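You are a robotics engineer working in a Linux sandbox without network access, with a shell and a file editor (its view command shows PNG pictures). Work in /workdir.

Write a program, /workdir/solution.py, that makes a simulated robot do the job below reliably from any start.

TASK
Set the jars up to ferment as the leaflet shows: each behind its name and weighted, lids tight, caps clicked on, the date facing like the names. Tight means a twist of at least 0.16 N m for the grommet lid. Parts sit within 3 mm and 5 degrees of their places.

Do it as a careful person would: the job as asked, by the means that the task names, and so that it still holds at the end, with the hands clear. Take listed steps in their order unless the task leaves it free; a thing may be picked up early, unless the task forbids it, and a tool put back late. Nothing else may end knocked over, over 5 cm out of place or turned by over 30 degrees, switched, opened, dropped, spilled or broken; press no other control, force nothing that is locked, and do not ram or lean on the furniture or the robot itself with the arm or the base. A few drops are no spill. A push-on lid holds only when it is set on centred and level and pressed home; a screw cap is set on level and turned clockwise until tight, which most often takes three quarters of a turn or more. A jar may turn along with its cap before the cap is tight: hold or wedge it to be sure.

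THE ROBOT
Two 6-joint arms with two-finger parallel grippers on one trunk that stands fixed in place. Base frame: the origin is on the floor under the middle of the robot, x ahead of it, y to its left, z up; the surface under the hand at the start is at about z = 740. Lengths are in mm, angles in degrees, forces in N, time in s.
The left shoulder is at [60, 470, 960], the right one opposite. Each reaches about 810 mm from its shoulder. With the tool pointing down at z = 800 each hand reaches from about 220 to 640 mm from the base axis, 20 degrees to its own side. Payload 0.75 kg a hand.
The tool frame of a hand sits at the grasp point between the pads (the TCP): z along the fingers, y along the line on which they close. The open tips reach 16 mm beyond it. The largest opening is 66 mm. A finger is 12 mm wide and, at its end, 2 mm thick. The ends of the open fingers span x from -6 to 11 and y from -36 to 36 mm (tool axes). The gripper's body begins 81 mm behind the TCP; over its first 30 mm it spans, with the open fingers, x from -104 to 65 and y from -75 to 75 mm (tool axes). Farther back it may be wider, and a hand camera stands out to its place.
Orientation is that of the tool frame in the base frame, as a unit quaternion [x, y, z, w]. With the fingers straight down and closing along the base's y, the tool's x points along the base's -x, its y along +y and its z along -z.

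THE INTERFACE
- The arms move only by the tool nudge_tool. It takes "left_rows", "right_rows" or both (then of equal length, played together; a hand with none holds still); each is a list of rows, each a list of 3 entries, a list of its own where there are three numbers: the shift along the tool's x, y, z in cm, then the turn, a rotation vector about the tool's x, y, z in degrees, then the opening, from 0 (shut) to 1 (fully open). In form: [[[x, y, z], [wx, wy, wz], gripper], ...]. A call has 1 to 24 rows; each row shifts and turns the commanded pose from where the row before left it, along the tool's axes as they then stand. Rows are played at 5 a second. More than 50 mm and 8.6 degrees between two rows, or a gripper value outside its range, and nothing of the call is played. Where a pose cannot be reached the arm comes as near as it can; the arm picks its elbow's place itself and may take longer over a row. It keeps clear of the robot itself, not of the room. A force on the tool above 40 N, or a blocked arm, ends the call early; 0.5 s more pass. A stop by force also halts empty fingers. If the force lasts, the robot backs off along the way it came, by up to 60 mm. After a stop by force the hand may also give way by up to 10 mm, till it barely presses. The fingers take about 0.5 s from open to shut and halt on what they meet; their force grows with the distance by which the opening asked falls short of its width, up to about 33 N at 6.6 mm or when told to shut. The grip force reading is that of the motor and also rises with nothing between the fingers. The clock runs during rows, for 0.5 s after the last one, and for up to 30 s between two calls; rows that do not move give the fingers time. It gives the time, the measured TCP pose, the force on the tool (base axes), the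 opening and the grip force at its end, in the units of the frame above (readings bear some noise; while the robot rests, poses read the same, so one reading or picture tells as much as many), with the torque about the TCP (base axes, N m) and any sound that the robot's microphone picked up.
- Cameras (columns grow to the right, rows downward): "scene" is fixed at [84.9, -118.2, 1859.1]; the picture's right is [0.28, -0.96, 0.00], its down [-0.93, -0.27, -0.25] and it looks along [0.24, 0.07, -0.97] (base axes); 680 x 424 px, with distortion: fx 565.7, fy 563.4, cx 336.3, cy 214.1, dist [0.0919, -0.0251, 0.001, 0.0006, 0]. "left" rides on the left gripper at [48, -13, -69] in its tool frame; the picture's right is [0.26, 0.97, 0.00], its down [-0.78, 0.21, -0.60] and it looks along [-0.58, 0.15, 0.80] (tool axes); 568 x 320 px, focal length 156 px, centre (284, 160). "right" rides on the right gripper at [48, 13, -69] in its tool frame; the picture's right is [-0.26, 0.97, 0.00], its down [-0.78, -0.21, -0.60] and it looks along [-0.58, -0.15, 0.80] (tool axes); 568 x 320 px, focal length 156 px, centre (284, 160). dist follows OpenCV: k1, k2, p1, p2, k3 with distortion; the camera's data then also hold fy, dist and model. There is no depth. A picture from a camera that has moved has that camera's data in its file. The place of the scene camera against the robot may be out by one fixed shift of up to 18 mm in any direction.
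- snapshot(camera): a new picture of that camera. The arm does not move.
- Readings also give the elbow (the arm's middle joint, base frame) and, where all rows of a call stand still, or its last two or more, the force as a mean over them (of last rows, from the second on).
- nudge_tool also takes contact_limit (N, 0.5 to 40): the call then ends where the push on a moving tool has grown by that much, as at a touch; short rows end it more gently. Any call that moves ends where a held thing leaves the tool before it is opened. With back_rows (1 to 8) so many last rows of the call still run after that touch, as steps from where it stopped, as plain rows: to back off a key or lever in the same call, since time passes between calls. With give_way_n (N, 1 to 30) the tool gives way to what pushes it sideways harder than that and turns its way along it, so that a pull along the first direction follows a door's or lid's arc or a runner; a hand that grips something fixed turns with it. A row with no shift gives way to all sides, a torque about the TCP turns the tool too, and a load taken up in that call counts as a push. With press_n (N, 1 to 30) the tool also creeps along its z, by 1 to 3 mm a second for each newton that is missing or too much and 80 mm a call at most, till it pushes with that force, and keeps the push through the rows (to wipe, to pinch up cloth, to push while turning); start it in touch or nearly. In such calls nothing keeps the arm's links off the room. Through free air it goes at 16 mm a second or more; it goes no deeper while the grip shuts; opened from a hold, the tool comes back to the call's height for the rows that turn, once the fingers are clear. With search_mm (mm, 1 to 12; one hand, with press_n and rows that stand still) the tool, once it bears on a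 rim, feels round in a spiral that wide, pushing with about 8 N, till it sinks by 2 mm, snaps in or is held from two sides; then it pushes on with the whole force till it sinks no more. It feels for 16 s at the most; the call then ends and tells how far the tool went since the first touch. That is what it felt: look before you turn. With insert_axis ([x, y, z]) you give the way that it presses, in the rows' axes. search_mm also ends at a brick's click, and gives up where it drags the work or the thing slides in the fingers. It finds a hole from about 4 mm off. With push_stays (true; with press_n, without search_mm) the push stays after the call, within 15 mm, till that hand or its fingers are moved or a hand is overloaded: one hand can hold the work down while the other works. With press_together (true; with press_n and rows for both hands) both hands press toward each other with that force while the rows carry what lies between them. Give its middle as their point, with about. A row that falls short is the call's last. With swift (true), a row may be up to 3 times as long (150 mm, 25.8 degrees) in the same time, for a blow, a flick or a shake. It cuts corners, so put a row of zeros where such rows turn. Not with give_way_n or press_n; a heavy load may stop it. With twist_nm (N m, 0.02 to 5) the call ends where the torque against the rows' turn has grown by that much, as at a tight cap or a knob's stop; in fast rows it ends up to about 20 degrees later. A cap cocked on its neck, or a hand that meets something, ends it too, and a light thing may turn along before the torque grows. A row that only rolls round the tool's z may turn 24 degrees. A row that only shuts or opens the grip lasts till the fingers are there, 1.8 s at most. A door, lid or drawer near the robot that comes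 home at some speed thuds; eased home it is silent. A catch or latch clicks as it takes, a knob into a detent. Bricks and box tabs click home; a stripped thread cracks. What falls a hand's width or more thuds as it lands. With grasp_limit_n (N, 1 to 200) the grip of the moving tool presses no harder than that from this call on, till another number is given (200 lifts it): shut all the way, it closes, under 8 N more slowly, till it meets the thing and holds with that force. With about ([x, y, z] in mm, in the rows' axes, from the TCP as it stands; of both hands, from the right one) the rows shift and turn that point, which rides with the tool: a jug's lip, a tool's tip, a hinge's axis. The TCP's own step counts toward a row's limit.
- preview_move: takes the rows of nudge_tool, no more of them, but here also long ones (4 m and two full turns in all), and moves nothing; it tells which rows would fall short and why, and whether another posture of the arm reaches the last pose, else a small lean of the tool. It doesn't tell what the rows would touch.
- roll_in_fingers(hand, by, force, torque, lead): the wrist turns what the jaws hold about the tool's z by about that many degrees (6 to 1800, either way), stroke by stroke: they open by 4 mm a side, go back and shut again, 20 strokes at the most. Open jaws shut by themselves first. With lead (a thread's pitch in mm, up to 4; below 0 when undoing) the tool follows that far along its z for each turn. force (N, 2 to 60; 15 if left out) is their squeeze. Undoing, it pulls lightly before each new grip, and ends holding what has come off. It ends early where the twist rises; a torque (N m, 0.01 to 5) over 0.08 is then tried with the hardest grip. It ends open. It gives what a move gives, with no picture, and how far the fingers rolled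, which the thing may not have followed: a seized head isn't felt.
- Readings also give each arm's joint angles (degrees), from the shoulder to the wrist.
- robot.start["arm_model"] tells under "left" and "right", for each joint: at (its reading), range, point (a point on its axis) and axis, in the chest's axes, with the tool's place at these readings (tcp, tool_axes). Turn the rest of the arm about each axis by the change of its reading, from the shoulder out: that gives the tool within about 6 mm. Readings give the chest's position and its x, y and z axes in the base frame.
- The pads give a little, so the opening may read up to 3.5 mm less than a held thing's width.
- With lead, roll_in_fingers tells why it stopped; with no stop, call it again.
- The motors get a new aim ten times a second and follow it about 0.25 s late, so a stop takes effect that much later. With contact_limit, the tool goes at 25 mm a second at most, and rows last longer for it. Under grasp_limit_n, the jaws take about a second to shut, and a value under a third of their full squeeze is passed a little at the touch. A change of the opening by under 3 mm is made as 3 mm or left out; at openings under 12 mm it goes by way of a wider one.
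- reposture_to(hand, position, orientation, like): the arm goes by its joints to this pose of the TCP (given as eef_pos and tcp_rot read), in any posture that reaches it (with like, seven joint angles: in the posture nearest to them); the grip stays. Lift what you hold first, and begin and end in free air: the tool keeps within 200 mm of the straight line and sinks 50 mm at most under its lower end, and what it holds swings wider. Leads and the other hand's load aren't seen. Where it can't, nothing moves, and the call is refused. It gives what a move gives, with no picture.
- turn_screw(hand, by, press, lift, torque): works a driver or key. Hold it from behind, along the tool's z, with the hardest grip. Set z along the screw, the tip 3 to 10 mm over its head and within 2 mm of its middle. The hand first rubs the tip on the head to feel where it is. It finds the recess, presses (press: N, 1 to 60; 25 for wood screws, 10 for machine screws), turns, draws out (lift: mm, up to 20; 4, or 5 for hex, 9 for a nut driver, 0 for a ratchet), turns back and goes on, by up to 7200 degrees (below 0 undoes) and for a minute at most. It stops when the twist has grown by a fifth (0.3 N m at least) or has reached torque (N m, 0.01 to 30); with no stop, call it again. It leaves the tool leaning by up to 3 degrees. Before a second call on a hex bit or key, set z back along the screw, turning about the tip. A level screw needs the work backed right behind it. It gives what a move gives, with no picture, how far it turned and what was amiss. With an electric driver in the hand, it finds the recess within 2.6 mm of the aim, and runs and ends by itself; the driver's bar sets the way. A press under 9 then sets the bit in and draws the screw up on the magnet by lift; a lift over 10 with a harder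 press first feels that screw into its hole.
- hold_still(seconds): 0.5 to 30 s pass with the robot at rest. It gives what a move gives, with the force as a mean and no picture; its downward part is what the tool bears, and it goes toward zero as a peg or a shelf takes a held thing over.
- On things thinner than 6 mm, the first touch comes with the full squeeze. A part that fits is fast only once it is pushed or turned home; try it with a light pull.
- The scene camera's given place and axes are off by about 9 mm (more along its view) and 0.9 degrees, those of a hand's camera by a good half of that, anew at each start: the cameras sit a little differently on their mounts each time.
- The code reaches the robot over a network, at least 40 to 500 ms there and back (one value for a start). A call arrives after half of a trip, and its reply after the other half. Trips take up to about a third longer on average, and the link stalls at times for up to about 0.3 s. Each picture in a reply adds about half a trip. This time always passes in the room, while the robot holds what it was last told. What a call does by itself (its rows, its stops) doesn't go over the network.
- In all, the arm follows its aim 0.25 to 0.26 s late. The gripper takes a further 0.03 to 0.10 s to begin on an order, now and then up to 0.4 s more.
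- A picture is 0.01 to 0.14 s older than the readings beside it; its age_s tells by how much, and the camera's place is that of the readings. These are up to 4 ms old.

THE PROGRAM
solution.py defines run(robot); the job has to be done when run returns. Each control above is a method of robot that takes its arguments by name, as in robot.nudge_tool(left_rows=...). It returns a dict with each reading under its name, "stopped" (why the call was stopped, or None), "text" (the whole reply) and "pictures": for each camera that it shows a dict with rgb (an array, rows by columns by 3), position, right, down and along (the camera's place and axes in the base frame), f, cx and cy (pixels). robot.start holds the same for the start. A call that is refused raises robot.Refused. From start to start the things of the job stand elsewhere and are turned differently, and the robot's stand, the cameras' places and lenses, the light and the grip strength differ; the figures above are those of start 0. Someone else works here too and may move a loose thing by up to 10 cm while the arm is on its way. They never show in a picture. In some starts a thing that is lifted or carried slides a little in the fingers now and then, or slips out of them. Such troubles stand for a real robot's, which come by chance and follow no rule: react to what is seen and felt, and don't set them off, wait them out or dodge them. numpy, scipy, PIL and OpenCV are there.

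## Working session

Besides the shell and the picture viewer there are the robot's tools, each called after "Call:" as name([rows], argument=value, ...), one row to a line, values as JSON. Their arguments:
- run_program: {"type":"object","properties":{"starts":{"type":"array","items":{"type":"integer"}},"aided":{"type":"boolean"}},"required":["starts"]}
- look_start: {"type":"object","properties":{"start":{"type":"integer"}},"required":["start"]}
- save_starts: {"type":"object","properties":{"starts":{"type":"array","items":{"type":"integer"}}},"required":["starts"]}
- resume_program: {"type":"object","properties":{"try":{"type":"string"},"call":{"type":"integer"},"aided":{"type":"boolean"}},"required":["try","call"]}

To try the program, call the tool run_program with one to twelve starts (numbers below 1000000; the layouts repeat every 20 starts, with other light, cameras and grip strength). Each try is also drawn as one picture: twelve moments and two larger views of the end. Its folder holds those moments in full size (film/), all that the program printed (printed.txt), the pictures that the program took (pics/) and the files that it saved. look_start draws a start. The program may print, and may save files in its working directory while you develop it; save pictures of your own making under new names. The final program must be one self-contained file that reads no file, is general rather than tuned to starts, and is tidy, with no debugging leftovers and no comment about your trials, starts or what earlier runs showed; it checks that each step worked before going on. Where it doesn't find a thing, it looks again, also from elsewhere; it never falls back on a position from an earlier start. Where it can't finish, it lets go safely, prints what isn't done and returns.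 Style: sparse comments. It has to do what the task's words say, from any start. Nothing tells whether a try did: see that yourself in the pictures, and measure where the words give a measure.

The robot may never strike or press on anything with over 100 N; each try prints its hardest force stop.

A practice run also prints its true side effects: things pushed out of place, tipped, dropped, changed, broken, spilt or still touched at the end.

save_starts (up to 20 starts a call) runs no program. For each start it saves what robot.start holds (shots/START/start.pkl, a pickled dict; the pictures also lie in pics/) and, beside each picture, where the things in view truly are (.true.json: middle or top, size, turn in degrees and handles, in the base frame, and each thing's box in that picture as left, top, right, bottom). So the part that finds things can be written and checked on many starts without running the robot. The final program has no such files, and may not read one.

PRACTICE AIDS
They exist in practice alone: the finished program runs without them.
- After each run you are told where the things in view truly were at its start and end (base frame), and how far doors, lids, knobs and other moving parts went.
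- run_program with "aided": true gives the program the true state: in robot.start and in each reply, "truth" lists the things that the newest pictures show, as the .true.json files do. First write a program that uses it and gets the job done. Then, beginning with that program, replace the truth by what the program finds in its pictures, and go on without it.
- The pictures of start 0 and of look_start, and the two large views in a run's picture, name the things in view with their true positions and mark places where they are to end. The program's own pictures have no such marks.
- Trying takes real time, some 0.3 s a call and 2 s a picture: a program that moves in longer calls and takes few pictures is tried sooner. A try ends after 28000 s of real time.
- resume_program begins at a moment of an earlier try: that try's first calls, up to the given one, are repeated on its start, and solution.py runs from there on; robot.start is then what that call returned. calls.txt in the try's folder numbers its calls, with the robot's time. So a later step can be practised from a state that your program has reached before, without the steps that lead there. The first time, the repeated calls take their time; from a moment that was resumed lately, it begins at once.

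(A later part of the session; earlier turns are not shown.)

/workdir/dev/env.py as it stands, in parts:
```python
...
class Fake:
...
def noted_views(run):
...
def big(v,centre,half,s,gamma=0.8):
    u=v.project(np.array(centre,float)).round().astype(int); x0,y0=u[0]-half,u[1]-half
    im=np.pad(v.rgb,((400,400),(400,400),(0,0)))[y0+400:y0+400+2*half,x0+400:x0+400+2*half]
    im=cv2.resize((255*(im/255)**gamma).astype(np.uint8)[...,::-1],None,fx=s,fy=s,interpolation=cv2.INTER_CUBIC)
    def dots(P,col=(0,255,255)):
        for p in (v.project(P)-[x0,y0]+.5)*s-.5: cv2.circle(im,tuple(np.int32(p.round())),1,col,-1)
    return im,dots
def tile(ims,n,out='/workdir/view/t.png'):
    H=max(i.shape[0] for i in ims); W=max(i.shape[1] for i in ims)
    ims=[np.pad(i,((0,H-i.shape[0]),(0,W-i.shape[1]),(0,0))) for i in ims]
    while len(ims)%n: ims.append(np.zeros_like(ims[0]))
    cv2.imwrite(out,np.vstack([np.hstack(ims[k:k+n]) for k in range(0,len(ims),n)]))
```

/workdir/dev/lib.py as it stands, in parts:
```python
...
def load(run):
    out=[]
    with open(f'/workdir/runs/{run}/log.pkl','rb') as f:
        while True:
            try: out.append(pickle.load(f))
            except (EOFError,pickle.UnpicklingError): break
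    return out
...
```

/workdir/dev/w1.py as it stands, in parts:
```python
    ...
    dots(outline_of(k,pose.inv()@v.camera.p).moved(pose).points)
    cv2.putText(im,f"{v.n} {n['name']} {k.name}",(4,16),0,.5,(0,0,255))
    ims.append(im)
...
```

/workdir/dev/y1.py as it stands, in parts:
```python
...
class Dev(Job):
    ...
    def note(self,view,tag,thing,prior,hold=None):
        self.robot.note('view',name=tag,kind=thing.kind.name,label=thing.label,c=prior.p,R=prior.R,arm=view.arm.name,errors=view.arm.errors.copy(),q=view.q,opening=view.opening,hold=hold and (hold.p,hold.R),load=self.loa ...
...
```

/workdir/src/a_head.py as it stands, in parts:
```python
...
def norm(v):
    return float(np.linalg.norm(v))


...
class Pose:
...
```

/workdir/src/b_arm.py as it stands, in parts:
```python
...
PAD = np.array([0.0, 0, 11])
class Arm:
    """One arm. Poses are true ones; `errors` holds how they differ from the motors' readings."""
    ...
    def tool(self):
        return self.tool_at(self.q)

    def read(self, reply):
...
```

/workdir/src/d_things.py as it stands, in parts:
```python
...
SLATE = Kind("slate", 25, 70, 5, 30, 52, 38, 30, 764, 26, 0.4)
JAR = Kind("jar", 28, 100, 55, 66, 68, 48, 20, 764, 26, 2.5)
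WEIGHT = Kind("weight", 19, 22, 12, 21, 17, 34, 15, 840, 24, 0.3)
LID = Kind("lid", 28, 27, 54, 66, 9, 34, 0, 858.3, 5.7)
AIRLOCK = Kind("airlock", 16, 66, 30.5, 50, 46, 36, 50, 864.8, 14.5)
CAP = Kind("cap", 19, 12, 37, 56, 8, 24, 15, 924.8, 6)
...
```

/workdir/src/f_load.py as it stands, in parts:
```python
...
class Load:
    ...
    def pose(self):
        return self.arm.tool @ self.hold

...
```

```bash
cd /workdir && cut -c1-420 runs/020_start4/log.txt | sed 's/  */ /g; s/\[ /[/g' | head -190
```

```text
caddy [397.5 -52.4 790. ] -0.3887665923950308 true [400. -50.] [0. -0.1 -0.2 1.4 0. -0.6 0.1 1.1 1.1 -0.2 0.4 -0.1 3.6 1.6 -2.8 -0.1 0.2 0.2 0. 0.1] [0.2 0.6 0. -0.9 0.6 -2. -0.1 -1.1 4.8 -0.3 0.2 -0.2 -2. -2.1 8.2 -0.2 -0.2 -0.2 -0. -0. ]
16 things
== 42 slate 3
 42 t=None grasp slate right lean 0 at [445.7 -307.8 754. ] to [442.1 -102.8 764. ] trim [0. 0.7 0.6 -0.4 0.2 0. ]
 45 locate slate 0.73 moved [0.9 0.6 0. ] est-true [0.9 0.6 0. ] tilt 0
 hold [0.5 0. 64.4] open 4.9
 52 held 0.78 shift [-0.1 0.1 -1. ] turn [0. 0.3 0.8] est-true [0.8 0.3 -1. ] tilt 1 est tilt 0.7
 52 caddy 1.00 [398.1 -52.3 790. ] -0.5
 peck True [-0.3 0.5 -7.6] F 1.2 push -1.5
 63 seated [-0.6 -0.1 -1.5] F [-0.3 0.7 3.2] est-true [-0.1 0.9 -1.5] tilt 1
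 let go at [-0.6 -0.1 -1.5] F [-0.3 0.7 3.2]
 67 locate slate 0.60 moved [0.4 -0.5 0. ] est-true [0.2 0.5 0. ] tilt 0
== 67 jar 2
 67 t=None grasp carrot jar left lean 0 at [535. 321.6 754. ] to [320.1 50.1 754. ] trim [0. 0.7 0.6 -0.4 0.2 0. ]
 71 locate carrot jar 0.66 moved [-0.6 0.4 0. ] est-true [-0.6 0.4 0. ] tilt 0
 hold [0.4 0. 80.3] open 55.1
 80 held 0.24 shift [0. 0. 0.] turn [0. 0. 0.] est-true [-1. 1.3 -0.7] tilt 0 est tilt 0.1
 let go at [-3.4 1.3 -1.1] F [-1.5 2.4 9.7]
 86 locate carrot jar 0.81 moved [0. -0.7 0. ] est-true [-0.4 0.5 0. ] tilt 0
 86 t=None grasp carrot jar right lean 0 at [316.7 50.6 754. ] to [397.1 -152.3 764. ] trim [0.1 0.9 0.8 -0.2 -0. -0.1]
 91 locate carrot jar 0.68 moved [0.6 -1.3 0. ] est-true [0.1 -0.7 0. ] tilt 0
 hold [0.1 0. 77.3] open 55.5
 103 held 0.34 shift [0. 0. 0.] turn [0. 0. 0.] est-true [0.3 -1.6 -1. ] tilt 1 est tilt 0.6
 103 caddy 1.00 [397.7 -52.6 790. ] -0.4
 peck True [-3. -0.3 -7. ] F -1.4 push -1.5
 110 seated [-1.4 -1.3 -0.7] F [-1.3 -2.1 8.5] est-true [-0.2 -1.5 -0.7] tilt 0
 let go at [-1.4 -1.3 -0.7] F [-1.3 -2.1 8.5]
 114 locate carrot jar 0.73 moved [1. 1.2 0. ] est-true [-0.2 -1.4 0. ] tilt 0
== 114 jar 1
 114 t=None grasp green jar left lean 15 at [530.7 124.7 754. ] to [397.7 -52.6 764. ] trim [0.2 1.3 0.7 0.4 0.2 -0.1]
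 119 locate green jar 0.75 moved [-1. 0.5 0. ] est-true [-1. 0.5 0. ] tilt 0
 hold [19.7 0. 77.2] open 55.1
 128 held 0.33 shift [0. 0. 0.] turn [0. 0. 0.] est-true [-1. 0.4 -0.3] tilt 0 est tilt 0.5
 128 caddy 1.00 [397.2 -52.6 790. ] -0.4
 peck True [-2.7 0. -7.8] F -1.3 push -1.5
 140 seated [-1.3 0.8 -0.8] F [-2.8 4. 3.6] est-true [-1.5 0.6 -0.8] tilt 0
 let go at [-1.3 0.8 -0.8] F [-2.8 4. 3.6]
 144 locate green jar 0.78 moved [0.1 -0.4 0. ] est-true [-1.2 0.8 0. ] tilt 0
== 144 jar 0
 144 t=None grasp chili jar left lean 0 at [534.4 231.6 754. ] to [397.9 47.4 764. ] trim [-0. 0.9 0.9 0.3 0.1 -0.1]
 147 locate chili jar 0.79 moved [-0.8 -0. 0. ] est-true [-0.8 -0. 0. ] tilt 0
 hold [0.8 0. 79.8] open 55.1
 155 held 0.47 shift [1.3 3.2 -0.2] turn [1.9 -0.1 -0. ] est-true [1.7 0.4 -0.3] tilt 1 est tilt 2.4
 155 caddy 1.00 [397.3 -52.5 790. ] -0.4
 peck True [-0.7 1.6 -5.4] F 1.1 push -1.5
 163 seated [1.6 1.9 -0.7] F [-1. 1.2 9.7] est-true [1.4 0.8 -1.7] tilt 2
 let go at [1.6 1.9 -0.7] F [-1. 1.2 9.7]
 167 locate chili jar 0.76 moved [-3.3 -1.1 0. ] est-true [-0.9 0.6 0. ] tilt 0
== 167 weight 2
 167 t=None grasp weight left lean 15 at [388.9 157.6 754. ] to [320.1 38.1 754. ] trim [0.1 1. 1. -0.1 -0.1 0.1]
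 170 locate weight 0.95 moved [1.3 -0.5 0. ] est-true [1.3 -0.5 0. ] tilt 0
 hold [4.5 0. 29. ] open 12.5
 177 held 0.79 shift [-0.6 0.3 -0.1] turn [-0.3 4.3 0. ] est-true [1.2 -0.1 -1.1] tilt 1 est tilt 3.9
 let go at [0.7 0.8 -0. ] F [-0.2 1. 9.6]
 183 locate weight 0.95 moved [-0.2 0.4 0. ] est-true [0.9 -0.4 0. ] tilt 0
 183 t=None grasp weight right lean 15 at [319.9 39.7 754. ] to [396.6 -152.8 840. ] trim [0. 0.9 0.5 -0.3 0.2 0. ]
 189 locate weight 0.95 moved [-0.7 -0.1 0. ] est-true [0.1 -0.4 0. ] tilt 0
 hold [5.2 0. 28.8] open 12.2
 196 held 0.76 shift [0.8 -0.5 -0.5] turn [-0.2 -3.5 -0. ] est-true [2.1 -0.3 -1.1] tilt 1 est tilt 3.5
 196 locate carrot jar 0.74 moved [0.5 -0.3 0. ] est-true [0.3 -1.7 0. ] tilt 0
 peck True [-0.7 2.1 -5.1] F 1.3 push -1.5
 203 seated [-0.4 2.2 0.4] F [-0.7 -0.7 6.3] est-true [1.9 -0.5 -0.6] tilt 3
 let go at [0.5 0.2 -0.1] F [-0.5 -1. 6.2]
 210 locate weight 0.74 moved [-0.4 0.4 0. ] est-true [1. 0.5 0. ] tilt 0
== 210 weight 1
 210 t=None grasp weight left lean 15 at [389.4 237.6 754. ] to [395.3 -51.6 840. ] trim [-0. 1. 0.6 0.3 -0. -0.5]
 215 locate weight 0.90 moved [1.6 -0.7 0. ] est-true [1.6 -0.7 0. ] tilt 0
 hold [4.9 0. 29.1] open 12.2
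 223 held 0.91 shift [0.3 0.1 1.8] turn [-0.1 -1.5 -0. ] est-true [-0.2 -0.5 1. ] tilt 1 est tilt 1.7
 223 locate green jar 0.85 moved [0.9 0.5 0. ] est-true [-0.3 1.3 0. ] tilt 0
 peck True [0.1 1.3 -4. ] F 0.8 push -1.5
 233 seated [0.8 0. 0.4] F [0.2 -0.3 4.2] est-true [0.5 -0.7 0.4] tilt 1
 let go at [0.8 0. 0.4] F [0.2 -0.3 4.2]
 237 locate weight 0.95 moved [1. -0.1 0. ] est-true [0.3 -0.4 0. ] tilt 0
== 237 weight 0
 237 t=None grasp weight left lean 0 at [390. 317.6 754. ] to [396.3 48.1 840. ] trim [0. 0.9 0.2 0.2 0.3 -0.1]
 241 locate weight 1.00 moved [1.2 0. 0. ] est-true [1.2 0. 0. ] tilt 0
 hold [-0.3 0. 29.2] open 12.5
 248 held 0.95 shift [0.4 0.2 1.5] turn [0. -0.5 0. ] est-true [0.3 -0.5 0.4] tilt 1 est tilt 1.1
 248 locate chili jar 0.79 moved [0.4 0.3 0. ] est-true [-0.4 0.9 0. ] tilt 0
 peck True [-1.5 -0.5 -4.8] F 0.4 push -1.5
 260 seated [0. -0.3 -0. ] F [0.8 0.7 7.1] est-true [0.6 -0.5 -0. ] tilt 0
 let go at [0. -0.3 -0. ] F [0.8 0.7 7.1]
 264 locate weight 0.81 moved [0.5 0.4 0. ] est-true [0.2 -0. 0. ] tilt 0
== 264 lid 2
 264 t=None grasp lid right lean 0 at [541.8 -153.4 753.5] to [397.1 -153.2 858.3] trim [0. 0.8 0.5 -0.2 0.1 -0.1]
 268 locate lid 0.87 moved [-0.5 -0. 0. ] est-true [-0.5 -0. 0. ] tilt 0
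 hold [1.7 0. 21.5] open 55.1
 282 held 0.91 shift [-0.7 0.3 0.4] turn [0.3 1.4 0. ] est-true [2.1 -0.6 0.9] tilt 1 est tilt 1.8
 282 locate carrot jar 0.53 moved [0. 2.2 0. ] est-true [0.3 0.4 0. ] tilt 0
 peck False [0.4 -0. 0.4] F 9.0 push 0.0
 peck False [1.5 0.2 0.3] F 10.0 push 0.0
 peck False [0.1 -0.4 0.3] F 5.8 push 0.0
 302 held 0.93 shift [-0.3 0. 0.1] turn [0.1 1. 0. ] est-true [2.5 0.2 0.7] tilt 0 est tilt 1.3
 302 locate carrot jar 0.58 moved [0. 0.8 0. ] est-true [0.4 1.2 0. ] tilt 0
 peck False [0.1 -0.6 0.5] F 11.2 push 0.0
 peck False [-0.5 -0.2 0.2] F 13.0 push 0.0
 peck False [-1.2 0. 0.1] F 7.0 push 0.0
 318 held 0.91 shift [-0.2 0. 0. ] turn [0.2 1.2 0. ] est-true [2.6 -0.3 0.2] tilt 1 est tilt 1.4
 318 locate carrot jar 0.61 moved [0.5 0.3 0. ] est-true [0.9 1.5 0. ] tilt 0
 peck False [0.4 0.5 0.2] F 9.0 push 0.0
 peck False [0.1 0.9 0.3] F 6.9 push 0.0
 peck False [-0.3 0.2 0.1] F 8.2 push 0.0
 336 held 0.87 shift [-0.2 0. 0. ] turn [-0. 0.9 0. ] est-true [2.2 -0.1 0.4] tilt 0 est tilt 0.8
 336 locate carrot jar 0.62 moved [0.2 -0.4 0. ] est-true [1. 1.1 0. ] tilt 0
 peck False [0.3 -0.6 0. ] F 11.8 push 0.0
 peck False [-0. -0.1 0.3] F 7.1 push 0.0
 peck False [0.6 -0.5 0. ] F 11.0 push 0.0
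 353 held 0.92 shift [-0.1 0. 0. ] turn [0.1 0.7 0. ] est-true [2.8 -0.8 0.3] tilt 0 est tilt 0.9
 353 locate carrot jar 0.62 moved [0.3 0.4 0. ] est-true [0.3 1.5 0. ] tilt 0
 peck False [0.4 -0.2 0.1] F 10.1 push 0.0
 peck False [-0.3 0.4 0.3] F 9.1 push 0.0
 peck False [-0.5 0.1 0.2] F 10.9 push 0.0
 369 held 0.93 shift [-0.3 -0. 0.1] turn [0.1 0.9 0. ] est-true [3. -0.2 0.5] tilt 0 est tilt 1.2
 369 locate carrot jar 0.65 moved [0.1 -0.4 0. ] est-true [0.4 1.1 0. ] tilt 0
 peck True [-1.5 0. -5.3] F 2.2 push -1.5
 376 seated [0.3 -1.5 0.3] F [-1.3 -1.9 9.7] est-true [2.7 -0.4 0.1] tilt 0
 let go at [-0.3 -0.6 0.3] F [-1.1 -1.8 6.6]
 387 locate lid 0.84 moved [-0.6 0.5 0. ] est-true [0.8 1.1 0.2] tilt 0
 387 t=None grasp lid right lean 0 at [397.6 -150.3 854.7] to [397.1 -153.2 858.3] trim [0.2 0.9 0.3 -0.3 0.4 0.2]
 392 locate lid 0.90 moved [0.8 -0.3 0. ] est-true [1.6 0.8 0.2] tilt 0
 hold [1.6 0. 19.3] open 54.3
 let go at [-5. -1.8 -1.5] F [5.1 8.2 9.3]
 410 locate lid 0.90 moved [2.2 -0.9 0. ] est-true [-0.7 0.3 -0.7] tilt 0
 twists 4/80:0.10/-1 4/160:0.05/-1 4/240:0.09/-2 4/320:0.07/-3 8/32:0.14/-0 8/64:0.08/-1 8/96:0.10/-2 8/128:0.08/-3 8/160:0.07/-3 8/192:0.04/-4 8/224:0.31/-4 8/234:0.35/-4
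== 410 lid 1
 410 t=None grasp lid right lean 15 at [542.4 -53.4 753.5] to [528.7 -167.3 754. ] trim [0.1 0.9 0.5 -0.1 0.2 -0. ]
 413 locate lid 0.91 moved [-1. 0.4 0. ] est-true [-1. 0.4 0. ] tilt 0
 hold [2.5 0. 19.4] open 54.7
 420 held 0.68 shift [-1. 0.3 0.6] turn [0.6 2.3 -0. ] est-true [-0.4 0.6 -1. ] tilt 0 est tilt 2.6
 let go at [0.2 -0.8 -0.3] F [-0.2 -1.9 4.8]
 426 locate lid 0.84 moved [0.2 -0.1 0. ] est-true [-0.9 0.2 0.5] tilt 0
 426 t=None grasp lid right lean 0 at [528.8 -168.1 754. ] to [396.1 -51.2 858.3] trim [0.1 0.8 0.8 -0.4 -0. 0. ]
 429 locate lid 0.89 moved [0.3 -0.6 0. ] est-true [-0.6 -0.4 0.5] tilt 0
 hold [-0.3 0. 21.5] open 54.7
 437 held 0.89 shift [0.1 0.1 0.6] turn [0.4 1.5 -0. ] est-true [2.1 0.4 0.9] tilt 1 est tilt 1.9
 437 locate green jar 0.53 moved [1.4 0.8 0. ] est-true [1.1 2.1 0. ] tilt 0
 peck False [-0. -0.4 0.4] F 6.0 push 0.0
 peck False [-0.3 -0.4 0.2] F 6.3 push 0.0
 peck False [0.4 0.9 0.4] F 7.6 push 0.0
 453 held 0.42 shift [0.6 0.3 0.6] turn [-0.6 -2. -0. ] est-true [4.3 1.1 2. ] tilt 1 est tilt 2.5
 453 locate green jar 0.59 moved [0.1 0.2 0. ] est-true [0.2 1.3 0. ] tilt 0
 peck False [1.7 -0. 1.1] F 5.2 push 0.0
 peck False [1.7 0.5 0.7] F 8.4 push 0.0
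 peck False [1.1 1. 0.7] F 8.7 push 0.0
 469 held 0.55 shift [0.2 0.1 0.9] turn [0.5 0.8 -0. ] est-true [4.8 0.2 1.9] tilt 1 est tilt 1.0
 469 locate green jar 0.58 moved [0.1 0. 0. ] est-true [0.3 1.3 0. ] tilt 0
 peck False [0.9 0.5 1.9] F 11.4 push 0.0
 peck False [0.1 0.9 1.8] F 7.3 push 0.0
 peck False [-0.9 0.6 1.7] F 7.1 push 0.0
 484 held 0.95 shift [1.4 -0.3 -1.3] turn [0.2 1.1 -0. ] est-true [2.8 -0.4 1. ] tilt 0 est tilt 0.8
 484 locate green jar 0.59 moved [0.3 -0.4 0. ] est-true [0.6 0.9 0. ] tilt 0
 peck False [0.6 0.2 0.8] F 9.5 push 0.0
 peck False [0.3 0.3 0.3] F 7.7 push 0.0
 peck False [-0.6 -0.3 0.3] F 5.4 push 0.0
 500 held 0.92 shift [-0.2 -0. -0. ] turn [-0.1 1. 0. ] est-true [2.9 0. 0.7] tilt 1 est tilt 0.8
 500 locate green jar 0.63 moved [-0.1 0.8 0. ] est-true [0.5 1.7 0. ] tilt 0
 peck False [1.4 0.2 0.6] F 11.1 push 0.0
 peck False [1.2 0.3 0.4] F 10.5 push 0.0
 peck False [0.4 0.7 0.3] F 9.2 push 0.0
 515 held 0.92 shift [-0.2 0. -0. ] turn [0.1 0.9 0. ] est-true [3.6 0.6 1.1] tilt 1 est tilt 0.7
 515 locate green jar 0.57 moved [0.4 -0.2 0. ] est-true [0.9 1.4 0. ] tilt 0
 peck True [-0.5 -0.7 -5. ] F 5.6 push -1.5
 523 seated [1.2 -1.4 0.6] F [1. -0.6 11.6] est-true [2.1 0.1 0.4] tilt 0
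 let go at [0.6 -0.1 0.5] F [-2.1 -4.1 4.2]
 534 locate lid 0.89 moved [-0.1 -0.1 0. ] est-true [1.5 1.5 0.2] tilt 0
 534 t=None grasp lid right lean 0 at [399. -49.9 854.7] to [396.1 -51.2 858.3] trim [0.2 1.3 -0. 0.1 0.4 0.3]
 539 locate lid 0.90 moved [0.2 -0.3 0. ] est-true [1.7 1.2 0.2] tilt 0
 hold [0.4 0. 19. ] open 54.0
 let go at [-4.2 -2.8 -4. ] F [5.1 5.9 10.1]
 557 locate lid 0.94 moved [1.3 1.3 0. ] est-true [-0.1 0.5 -0.7] tilt 0
 557 t=None grasp lid right lean 0 at [397.3 -51.9 851.8] to [396.1 -51.2 858.3] trim [0.1 0.6 1.4 0.2 -0.2 -0.2]
 562 locate lid 0.88 moved [1.9 0.2 0. ] est-true [1.8 0.7 -0.7] tilt 0
 hold [0.4 0. 20.7] open 54.7
 let go at [-3.8 -2.8 -0.1] F [4.3 5.3 13.1]
 572 locate lid 0.88 moved [1.1 1.5 0. ] est-true [1.5 0.7 -0.7] tilt 0
 twists 4/80:0.09/-0 4/160:0.07/-1 4/240:0.05/-2 4/320:0.04/-3 8/32:0.09/-3 8/64:0.09/-4 8/96:0.08/-4 8/128:0.08/-5 8/160:0.12/-5 8/192:0.10/-6 8/224:0.38/-6 8/234:0.31/-7
== 572 lid 0
 572 t=None grasp lid left lean 20 at [543.1 46.6 753.5] to [500.8 144.9 754. ] trim [0.1 1. 0.5 0.1 0.1 -0.2]
 578 locate lid 0.91 moved [-0.9 0.7 0. ] est-true [-0.9 0.7 0. ] tilt 0
 hold [1.7 0. 20.9] open 53.6
 585 held 0.79 shift [-1.2 -0.4 1.2] turn [-0.1 1.5 -0. ] est-true [-1.5 0.4 1.9] tilt 0 est tilt 1.5
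 let go at [0.3 -1.9 1.5] F [-1.4 1. 10.6]
 591 locate lid 0.87 moved [1.4 -0.7 0. ] est-true [-0.4 0.4 0.5] tilt 0
 591 t=None grasp lid left lean 0 at [502.4 142.3 754. ] to [396.7 48.4 858.3] trim [-0. 1.3 0.2 -0.3 0.3 -0.1]
 594 locate lid 0.91 moved [-0.6 0.1 0. ] est-true [-1. 0.5 0.5] tilt 0
 hold [-0.1 0. 21.4] open 54.0
 602 held 0.90 shift [-1.1 -0.5 2.8] turn [0. 1.7 -0. ] est-true [0.1 -2.1 1.1] tilt 0 est tilt 1.7
 602 locate chili jar 0.66 moved [0.4 -1.5 0. ] est-true [-0. -0.7 0. ] tilt 0
 peck False [0.1 0.1 -1.3] F 6.1 push 0.0
```

```bash
cd /workdir && cut -c1-420 runs/020_start4/log.txt | sed 's/  */ /g; s/\[ /[/g' | tail -n +191 | grep -v "^ hold" | awk '/peck/{printf "%s", ($2=="True"?" IN":" x") $3 "," $4 "," $5; next} /press/{printf " p%s", $2; next} {print}' | cut -c1-330
```

```text
 x[0.5,0.2,-2.9] x[1.7,0.8,1.3] 618 held 0.86 shift [-0.5 -0. 0.4] turn [-0.3 1.9 0. ] est-true [0.4 -2.3 1.6] tilt 0 est tilt 2.2
 618 locate chili jar 0.60 moved [-0.3 0. 0. ] est-true [-0.4 -0.7 0. ] tilt 0
 x[2.1,0.1,1.4] x[2.,0.3,1.2] x[2.5,0.7,1.1] 635 held 0.86 shift [-0. 0.1 -0.3] turn [-0.1 2. -0. ] est-true [0.7 -1.3 1. ] tilt 0 est tilt 2.0
 635 locate chili jar 0.60 moved [0.2 -0.4 0. ] est-true [-0.2 -1.1 0. ] tilt 0
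 IN[-0.4,-0.,-4. 645 seated [0.2 -0.5 0.9] F [0.7 -1. 9.5] est-true [1. -1.5 0.7] tilt 0
 let go at [2.4 0.7 0.9] F [-1.3 3.1 4.4]
 656 locate lid 0.90 moved [-0.2 0.1 0. ] est-true [1.1 -0.3 0.2] tilt 0
 656 t=None grasp lid left lean 0 at [399.2 47.3 854.7] to [396.7 48.4 858.3] trim [-0. 1.2 0.3 0.1 0.2 -0.2]
 661 locate lid 0.91 moved [-0.8 -0. 0. ] est-true [0.3 -0.3 0.2] tilt 0
 let go at [-2.1 2.7 -3.1] F [6.6 -8.2 10.9]
 683 locate lid 0.84 moved [0.2 -0.9 0. ] est-true [0.1 1.3 -0.7] tilt 0
 683 t=None grasp lid left lean 0 at [397.2 47.8 851.8] to [396.7 48.4 858.3] trim [-0.1 1.1 0.6 0.1 -0.1 -0.3]
 688 locate lid 0.80 moved [0.4 -1.5 0. ] est-true [0.5 -0.2 -0.7] tilt 0
 let go at [-2.4 4.8 -0.2] F [7.9 -7.9 14.7]
 698 locate lid 0.80 moved [1.4 -0.7 0. ] est-true [0.5 -1.1 -0.7] tilt 0
 twists 4/80:0.09/0 4/160:0.08/-1 4/240:0.03/-1 4/320:0.08/-3 8/32:0.11/-1 8/64:0.09/-2 8/96:0.10/-3 8/128:0.02/-3 8/160:0.09/-4 8/192:0.07/-4 8/224:0.31/-5 8/234:0.36/-6
== 698 airlock 0
 698 t=None grasp airlock right lean 15 at [551. -273.5 758. ] to [397.6 46.5 864.8] trim [0.1 0.9 0.5 -0.1 0.6 -0.1]
 704 locate airlock 0.81 moved [-0. 0.6 0. ] est-true [-0. 0.6 0. ] tilt 0
 713 held 0.67 shift [1.4 0.1 0.1] turn [0.1 -0.7 0. ] est-true [0.7 -0.3 -0.1] tilt 2 est tilt 0.9
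 713 locate lid 0.94 moved [-0.1 0.3 0. ] est-true [0.4 -0.8 -0.7] tilt 0
 IN[-1.8,-0.4,-10.1] 725 seated [-0.2 0.2 0.4] F [2.5 2.8 4. ] est-true [0.2 -0.6 0.2] tilt 0
 let go at [-0.2 0.2 0.4] F [2.5 2.8 4. ]
 729 locate airlock 0.82 moved [0.9 1.3 0. ] est-true [0.7 -0.1 -0.2] tilt 0
== 729 airlock 1
 729 t=None grasp airlock right lean 0 at [550.5 -343.5 758. ] to [399. -51.8 864.8] trim [-0. 0.3 1.3 0.2 -0. -0.2]
 733 locate airlock 0.88 moved [0.7 0.5 0. ] est-true [0.7 0.5 0. ] tilt 0
 740 held 0.90 shift [-0. 0.8 -1. ] turn [0.8 -0. 0. ] est-true [1.6 0.1 -1.1] tilt 1 est tilt 0.2
 740 locate lid 0.95 moved [-1.7 -1.3 0. ] est-true [0.8 -0.6 -0.7] tilt 0
 IN[0.4,-0.1,-4.9] 752 seated [0.5 0.7 0. ] F [0.2 -0.9 7.8] est-true [1.3 0.1 -0.2] tilt 1
 let go at [0.5 0.7 0. ] F [0.2 -0.9 7.8]
 756 locate airlock 0.80 moved [1.3 1.2 0. ] est-true [1.8 0.2 -0.2] tilt 0
== 756 airlock 2
 756 t=None grasp airlock right lean 5 at [550. -413.5 758. ] to [396. -153.1 864.8] trim [0. 0.7 0.7 0. 0.1 -0.2]
 760 locate airlock 0.92 moved [0.6 0.8 0. ] est-true [0.6 0.8 0. ] tilt 0
 771 held 0.87 shift [1.4 0.2 -0.1] turn [0.1 -0.8 0. ] est-true [1.1 -1.2 -0.7] tilt 2 est tilt 1.1
 771 locate lid 0.96 moved [0.5 -1.1 0. ] est-true [0.8 -0.8 -0.7] tilt 0
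 IN[-0.2,-0.2,-3.7] 783 seated [0.9 0.7 -0.2] F [0.3 -0.2 8.6] est-true [1.7 -0.1 -0.4] tilt 1
 let go at [0.9 0.7 -0.2] F [0.3 -0.2 8.6]
 787 locate airlock 0.85 moved [0.4 -0.1 0. ] est-true [2. -0.1 -0.2] tilt 0
== 787 cap 0
 787 t=None grasp cap right lean 15 at [359.9 -284.2 754. ] to [397.9 47.5 924.8] trim [-0.1 0.5 0.8 -0.1 0.2 -0.1]
 790 locate cap 0.91 moved [-0. -0.6 0. ] est-true [-0. -0.6 0. ] tilt 0
 797 held 1.00 shift [0.1 -0.1 0.2] turn [-0.1 0.3 -0. ] est-true [2.2 1.4 0.4] tilt 2 est tilt 1.3
 797 locate airlock 0.86 moved [0.2 0.4 0. ] est-true [0.9 0.3 -0.2] tilt 0
 x[-2.7,-0.1,0.1] x[-0.8,-0.,-0.5] x[-0.1,-0.1,-0.4] 820 held 1.00 shift [0.1 0. 0.3] turn [-0.3 -1.6 -0. ] est-true [2.1 0.8 -0.8] tilt 2 est tilt 1.8
 820 locate airlock 0.82 moved [0.2 0.5 0. ] est-true [1.1 0.8 -0.2] tilt 0
 x[-1.4,-0.8,1.7] IN[-0.2,-0.3,-5.1] 834 seated [-1.6 -2.6 1.7] F [-2.3 -2.9 1.2] est-true [1.6 0.2 0.5] tilt 1
 p6 p9 p12 p15 p9 p3 p1 let go at [1.4 1.3 -0.1] F [0.8 1.2 0.3]
 845 locate cap 0.98 moved [-0.7 -0.9 0. ] est-true [2.2 1.7 0.8] tilt 0
== 845 cap 1
 845 t=None grasp cap right lean 0 at [350.5 -347.1 754. ] to [398.3 -52.2 924.8] trim [-0.1 -0.5 2.6 0.1 -0.8 -0.1]
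 849 locate cap 0.89 moved [-0.1 -0.7 0. ] est-true [-0.1 -0.7 0. ] tilt 0
 858 held 1.00 shift [0.4 -0.1 0.4] turn [-0. -0.5 0. ] est-true [2.7 0.2 -0.3] tilt 1 est tilt 1.7
 858 locate airlock 0.73 moved [-0.3 0.8 0. ] est-true [1.5 1. -0.2] tilt 0
 x[0.6,-1.7,-0.6] x[1.1,-1.7,-1. IN[-0.2,-0.2,-6.8] 875 seated [-0.4 -0.7 -0.7] F [-2.2 -2.2 4.2] est-true [1.2 0.4 -0.9] tilt 2
 p6 p9 p3 p1 let go at [0.6 0.1 -1.9] F [-0.1 -0.1 4.8]
 883 locate cap 1.00 moved [-0.3 -0.6 0. ] est-true [1.7 0.4 0.8] tilt 0
== 883 cap 2
 883 t=None grasp cap right lean 0 at [349.9 -422.1 754. ] to [397.7 -153.6 924.8] trim [-0.1 0.7 0.7 -0.1 0.2 -0.1]
 887 locate cap 0.85 moved [-0.2 -0.3 0. ] est-true [-0.2 -0.3 0. ] tilt 0
 894 held 1.00 shift [0.7 0. 0.2] turn [-0. -0.3 -0. ] est-true [2.3 0.2 -0.7] tilt 2 est tilt 1.7
 894 locate airlock 0.78 moved [-0.1 0.4 0. ] est-true [1.8 0.3 -0.2] tilt 0
 x[1.1,1.5,-0.3] x[0.4,1.3,-0.3] x[-0.1,1.7,-0.2] 909 held 0.83 shift [-0. -0.1 0.3] turn [-0.6 -0.7 -0. ] est-true [2.2 0.1 -0.4] tilt 0 est tilt 1.0
 909 locate airlock 0.70 moved [0.2 0.2 0. ] est-true [1. 0.4 -0.2] tilt 0
 x[-0.,-0.1,0.1] x[0.9,-0.2,0.1] x[1.2,-0.2,-0.2] 926 held 0.97 shift [0.3 0.1 -0.6] turn [0.1 -0.2 0. ] est-true [2.8 0.1 -1.1] tilt 1 est tilt 0.4
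 926 locate airlock 0.67 moved [0.2 0.4 0. ] est-true [2.2 0.9 -0.2] tilt 0
 IN[-0.4,0.2,-4.1] 934 seated [-0.4 -0.2 -1. ] F [-0.9 -0.4 4.2] est-true [1.8 -0.4 -1.2] tilt 1
 p6 p9 p12 p15 p9 p3 p1 let go at [-0. -0.1 -2.3] F [-0.6 -1.3 4.6]
 945 locate cap 1.00 moved [-0.2 -0. 0. ] est-true [1.9 -0.3 0.8] tilt 0
DONE
real 2269 calls 946
```

```bash
cd /workdir && cat > dev/w3.py <<'EOF'
exec(open('/workdir/dev/env.py').read())
np.set_printoptions(precision=1)
L=load(sys.argv[1]); a,b=int(sys.argv[2]),int(sys.argv[3]); start=L[0][2]
S=[r for n,t,r in L if n=='note' and t=='survey'][0]
arms={n:Arm(Fake(start),n) for n in ('left','right')}
for n in arms: arms[n].errors=S['errors'][n]
n=0
for name,kw,r in L[1:]:
    if name in('note','refused'): continue
    n+=1
    if name=='nudge_tool':
        h=list(kw)[0].split('_')[0]; arm=arms[h]; arm.read(r)
        if a<=n<=b: print(n,h,len(kw[h+'_rows']),arm.tool@PAD,round(arm.tool.yaw,1),round(arm.tool.tilt,1),'F',arm.force,'o',arm.opening,'q',arm.q,r['stopped'] or '')
    elif a<=n<=b: print(n,name,kw)
EOF
python dev/w3.py 020_start9 124 141; python dev/w3.py 020_start1 74 82
```

```text
124 snapshot {'camera': 'left'}
125 left 22 [305.6 486.9 990.7] -0.9 1.9 F [ 2.3 -0.8  0.8] o 66.1 q [ -4.9 -19.1 121.1   0.8  78.4  -4.7] 
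126 right 24 [352.8  10.8 911.3] 59.3 0.2 F [-2.8 -5.2 -0.6] o 66.1 q [58.4 48.  41.   0.7 89.1 -0.8] 
127 right 4 [313.1  48.6 868.8] 64.2 0.4 F [1.4 2.  1.3] o 66.1 q [63.8 54.  37.7  0.6 86.5 -0.4] 
128 right 5 [316.2  48.7 871.2] 64.2 0.4 F [-0.8 -1.7  2. ] o 66.1 q [63.5 54.3 36.7  0.5 87.  -0.7] 
129 snapshot {'camera': 'right'}
130 right 5 [313.6  43.3 858.2] 63.9 0.5 F [1.  2.4 0.7] o 66.1 q [63.4 52.6 42.3  0.8 83.3 -0.4] 
131 right 5 [314.6  47.5 867.2] 63.8 0.3 F [0.9 1.1 1.1] o 66.1 q [63.6 53.  39.9  0.7 84.7 -0.2] 
132 right 5 [314.8  44.8 863.2] 63.9 0.3 F [-2.3 -4.9  0.3] o 66.1 q [63.4 52.9 40.8  0.7 84.4 -0.4] 
133 right 5 [312.1  44.7 856.9] 64.0 0.6 F [2.1 3.8 0.3] o 66.1 q [63.6 53.1 41.7  0.8 83.7 -0.4] 
134 right 5 [313.2  46.7 828.7] 64.0 0.3 F [-0.5  0.8  1.6] o 66.1 q [63.6 53.9 45.5  0.8 78.1 -0.4] 
135 right 1 [313.1  46.6 832.9] 63.9 0.3 F [-1.4 -2.9 -0.9] o 66.1 q [63.6 53.7 45.2  0.9 78.7 -0.4] 
136 right 1 [314.2  47.9 822.6] 64.0 0.5 F [-0.1  1.1  0.1] o 66.1 q [63.5 54.5 45.6  0.9 77.3 -0.4] 
137 right 1 [314.1  46.3 830.5] 63.9 0.2 F [-1.5 -2.8 -1.4] o 66.1 q [63.5 54.5 44.1  0.8 79.5 -0.4] 
138 right 1 [312.3  42.8 815.3] 64.0 0.7 F [ 1.5  4.  -0.2] o 66.1 q [63.5 54.6 46.7  0.9 77.2 -0.5] 
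139 right 1 [314.9  47.6 834.2] 63.9 0.1 F [-1.3 -2.  -0.7] o 66.1 q [63.5 54.4 43.5  0.9 79.8 -0.4] 
140 right 1 [313.8  46.1 823.9] 63.8 0.1 F [ 1.6  1.7 -0.5] o 66.1 q [63.5 54.6 45.1  0.9 78.3 -0.3] 
141 right 1 [312.9  43.3 828.9] 63.9 0.7 F [ 0.6 -0.1 -1.2] o 66.1 q [63.5 54.1 45.1  0.9 79.3 -0.5] 
74 left 5 [490.8 272.  866.1] -39.9 0.7 F [ 0.3 -0.8 -4.4] o 54.8 q [ 22.1  28.6  84.2   5.4  70.2 -14.2] 
75 left 18 [275.5  70.4 849.3] -61.6 0.4 F [-0.1 -0.2 -1.8] o 54.8 q [59.4 25.9 92.6  4.7 63.8  1.6] 
76 left 5 [279.3  72.  849. ] -61.5 0.6 F [-0.1 -0.4 -1.7] o 54.8 q [58.9 25.9 92.7  4.7 63.5  1.3] 
77 snapshot {'camera': 'left'}
78 left 5 [277.3  74.1 826.5] -62.0 0.2 F [-2.2  3.2 14. ] o 55.1 q [58.8 27.9 94.2  5.1 60.5  0.4] 
79 left 2 [277.3  74.1 826.4] -61.9 0.4 F [-1.7  3.7 14.8] o 54.8 q [58.8 27.7 94.6  5.1 60.   0.6] 
80 left 2 [277.3  74.2 826.4] -61.8 0.6 F [-1.8  3.7 14.4] o 54.8 q [58.8 27.6 94.8  5.1 59.7  0.6] 
81 left 3 [277.3  74.2 826.4] -61.8 0.6 F [-2.3  2.8 19.5] o 54.8 q [58.8 27.6 94.8  5.1 59.7  0.6] 
82 left 3 [277.6  74.3 826.1] -61.9 0.6 F [-2.4  2.8 23.3] o 55.1 q [58.8 27.6 94.9  4.9 59.6  0.6] 
```

```bash
cd /workdir && cat > dev/w4.py <<'EOF'
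exec(open('/workdir/dev/env.py').read())
start,V=noted_views(sys.argv[1])
K={k.name:k for k in (SLATE,JAR,WEIGHT,LID,AIRLOCK,CAP)}
ims=[]
for a in sys.argv[2:]:
    n,tag=a.split(':')
    v=[v for v in V if v.n==int(n) and v.note['name'][0]==tag][0]
    n=v.note; k=K[n['kind']]; pose=Pose(n['c'],n['R'])
    half=int(1.25*k.radius*156/norm(pose@[0,0,k.height*.8]-v.camera.p))+10
    im,dots=big(v,pose@[0,0,k.height*(.8 if k is JAR else .55)],half,max(1,round(250/half)))
    im=cv2.resize(im,(520,520))
    cv2.putText(im,f"{v.n} {n['name']} {k.name}",(4,16),0,.5,(0,0,255))
    ims.append(im)
tile(ims,3)
EOF
python dev/w4.py 020_start4 268:l 282:h 282:l 713:l 713:h 797:l
```

```text
(no output)
```

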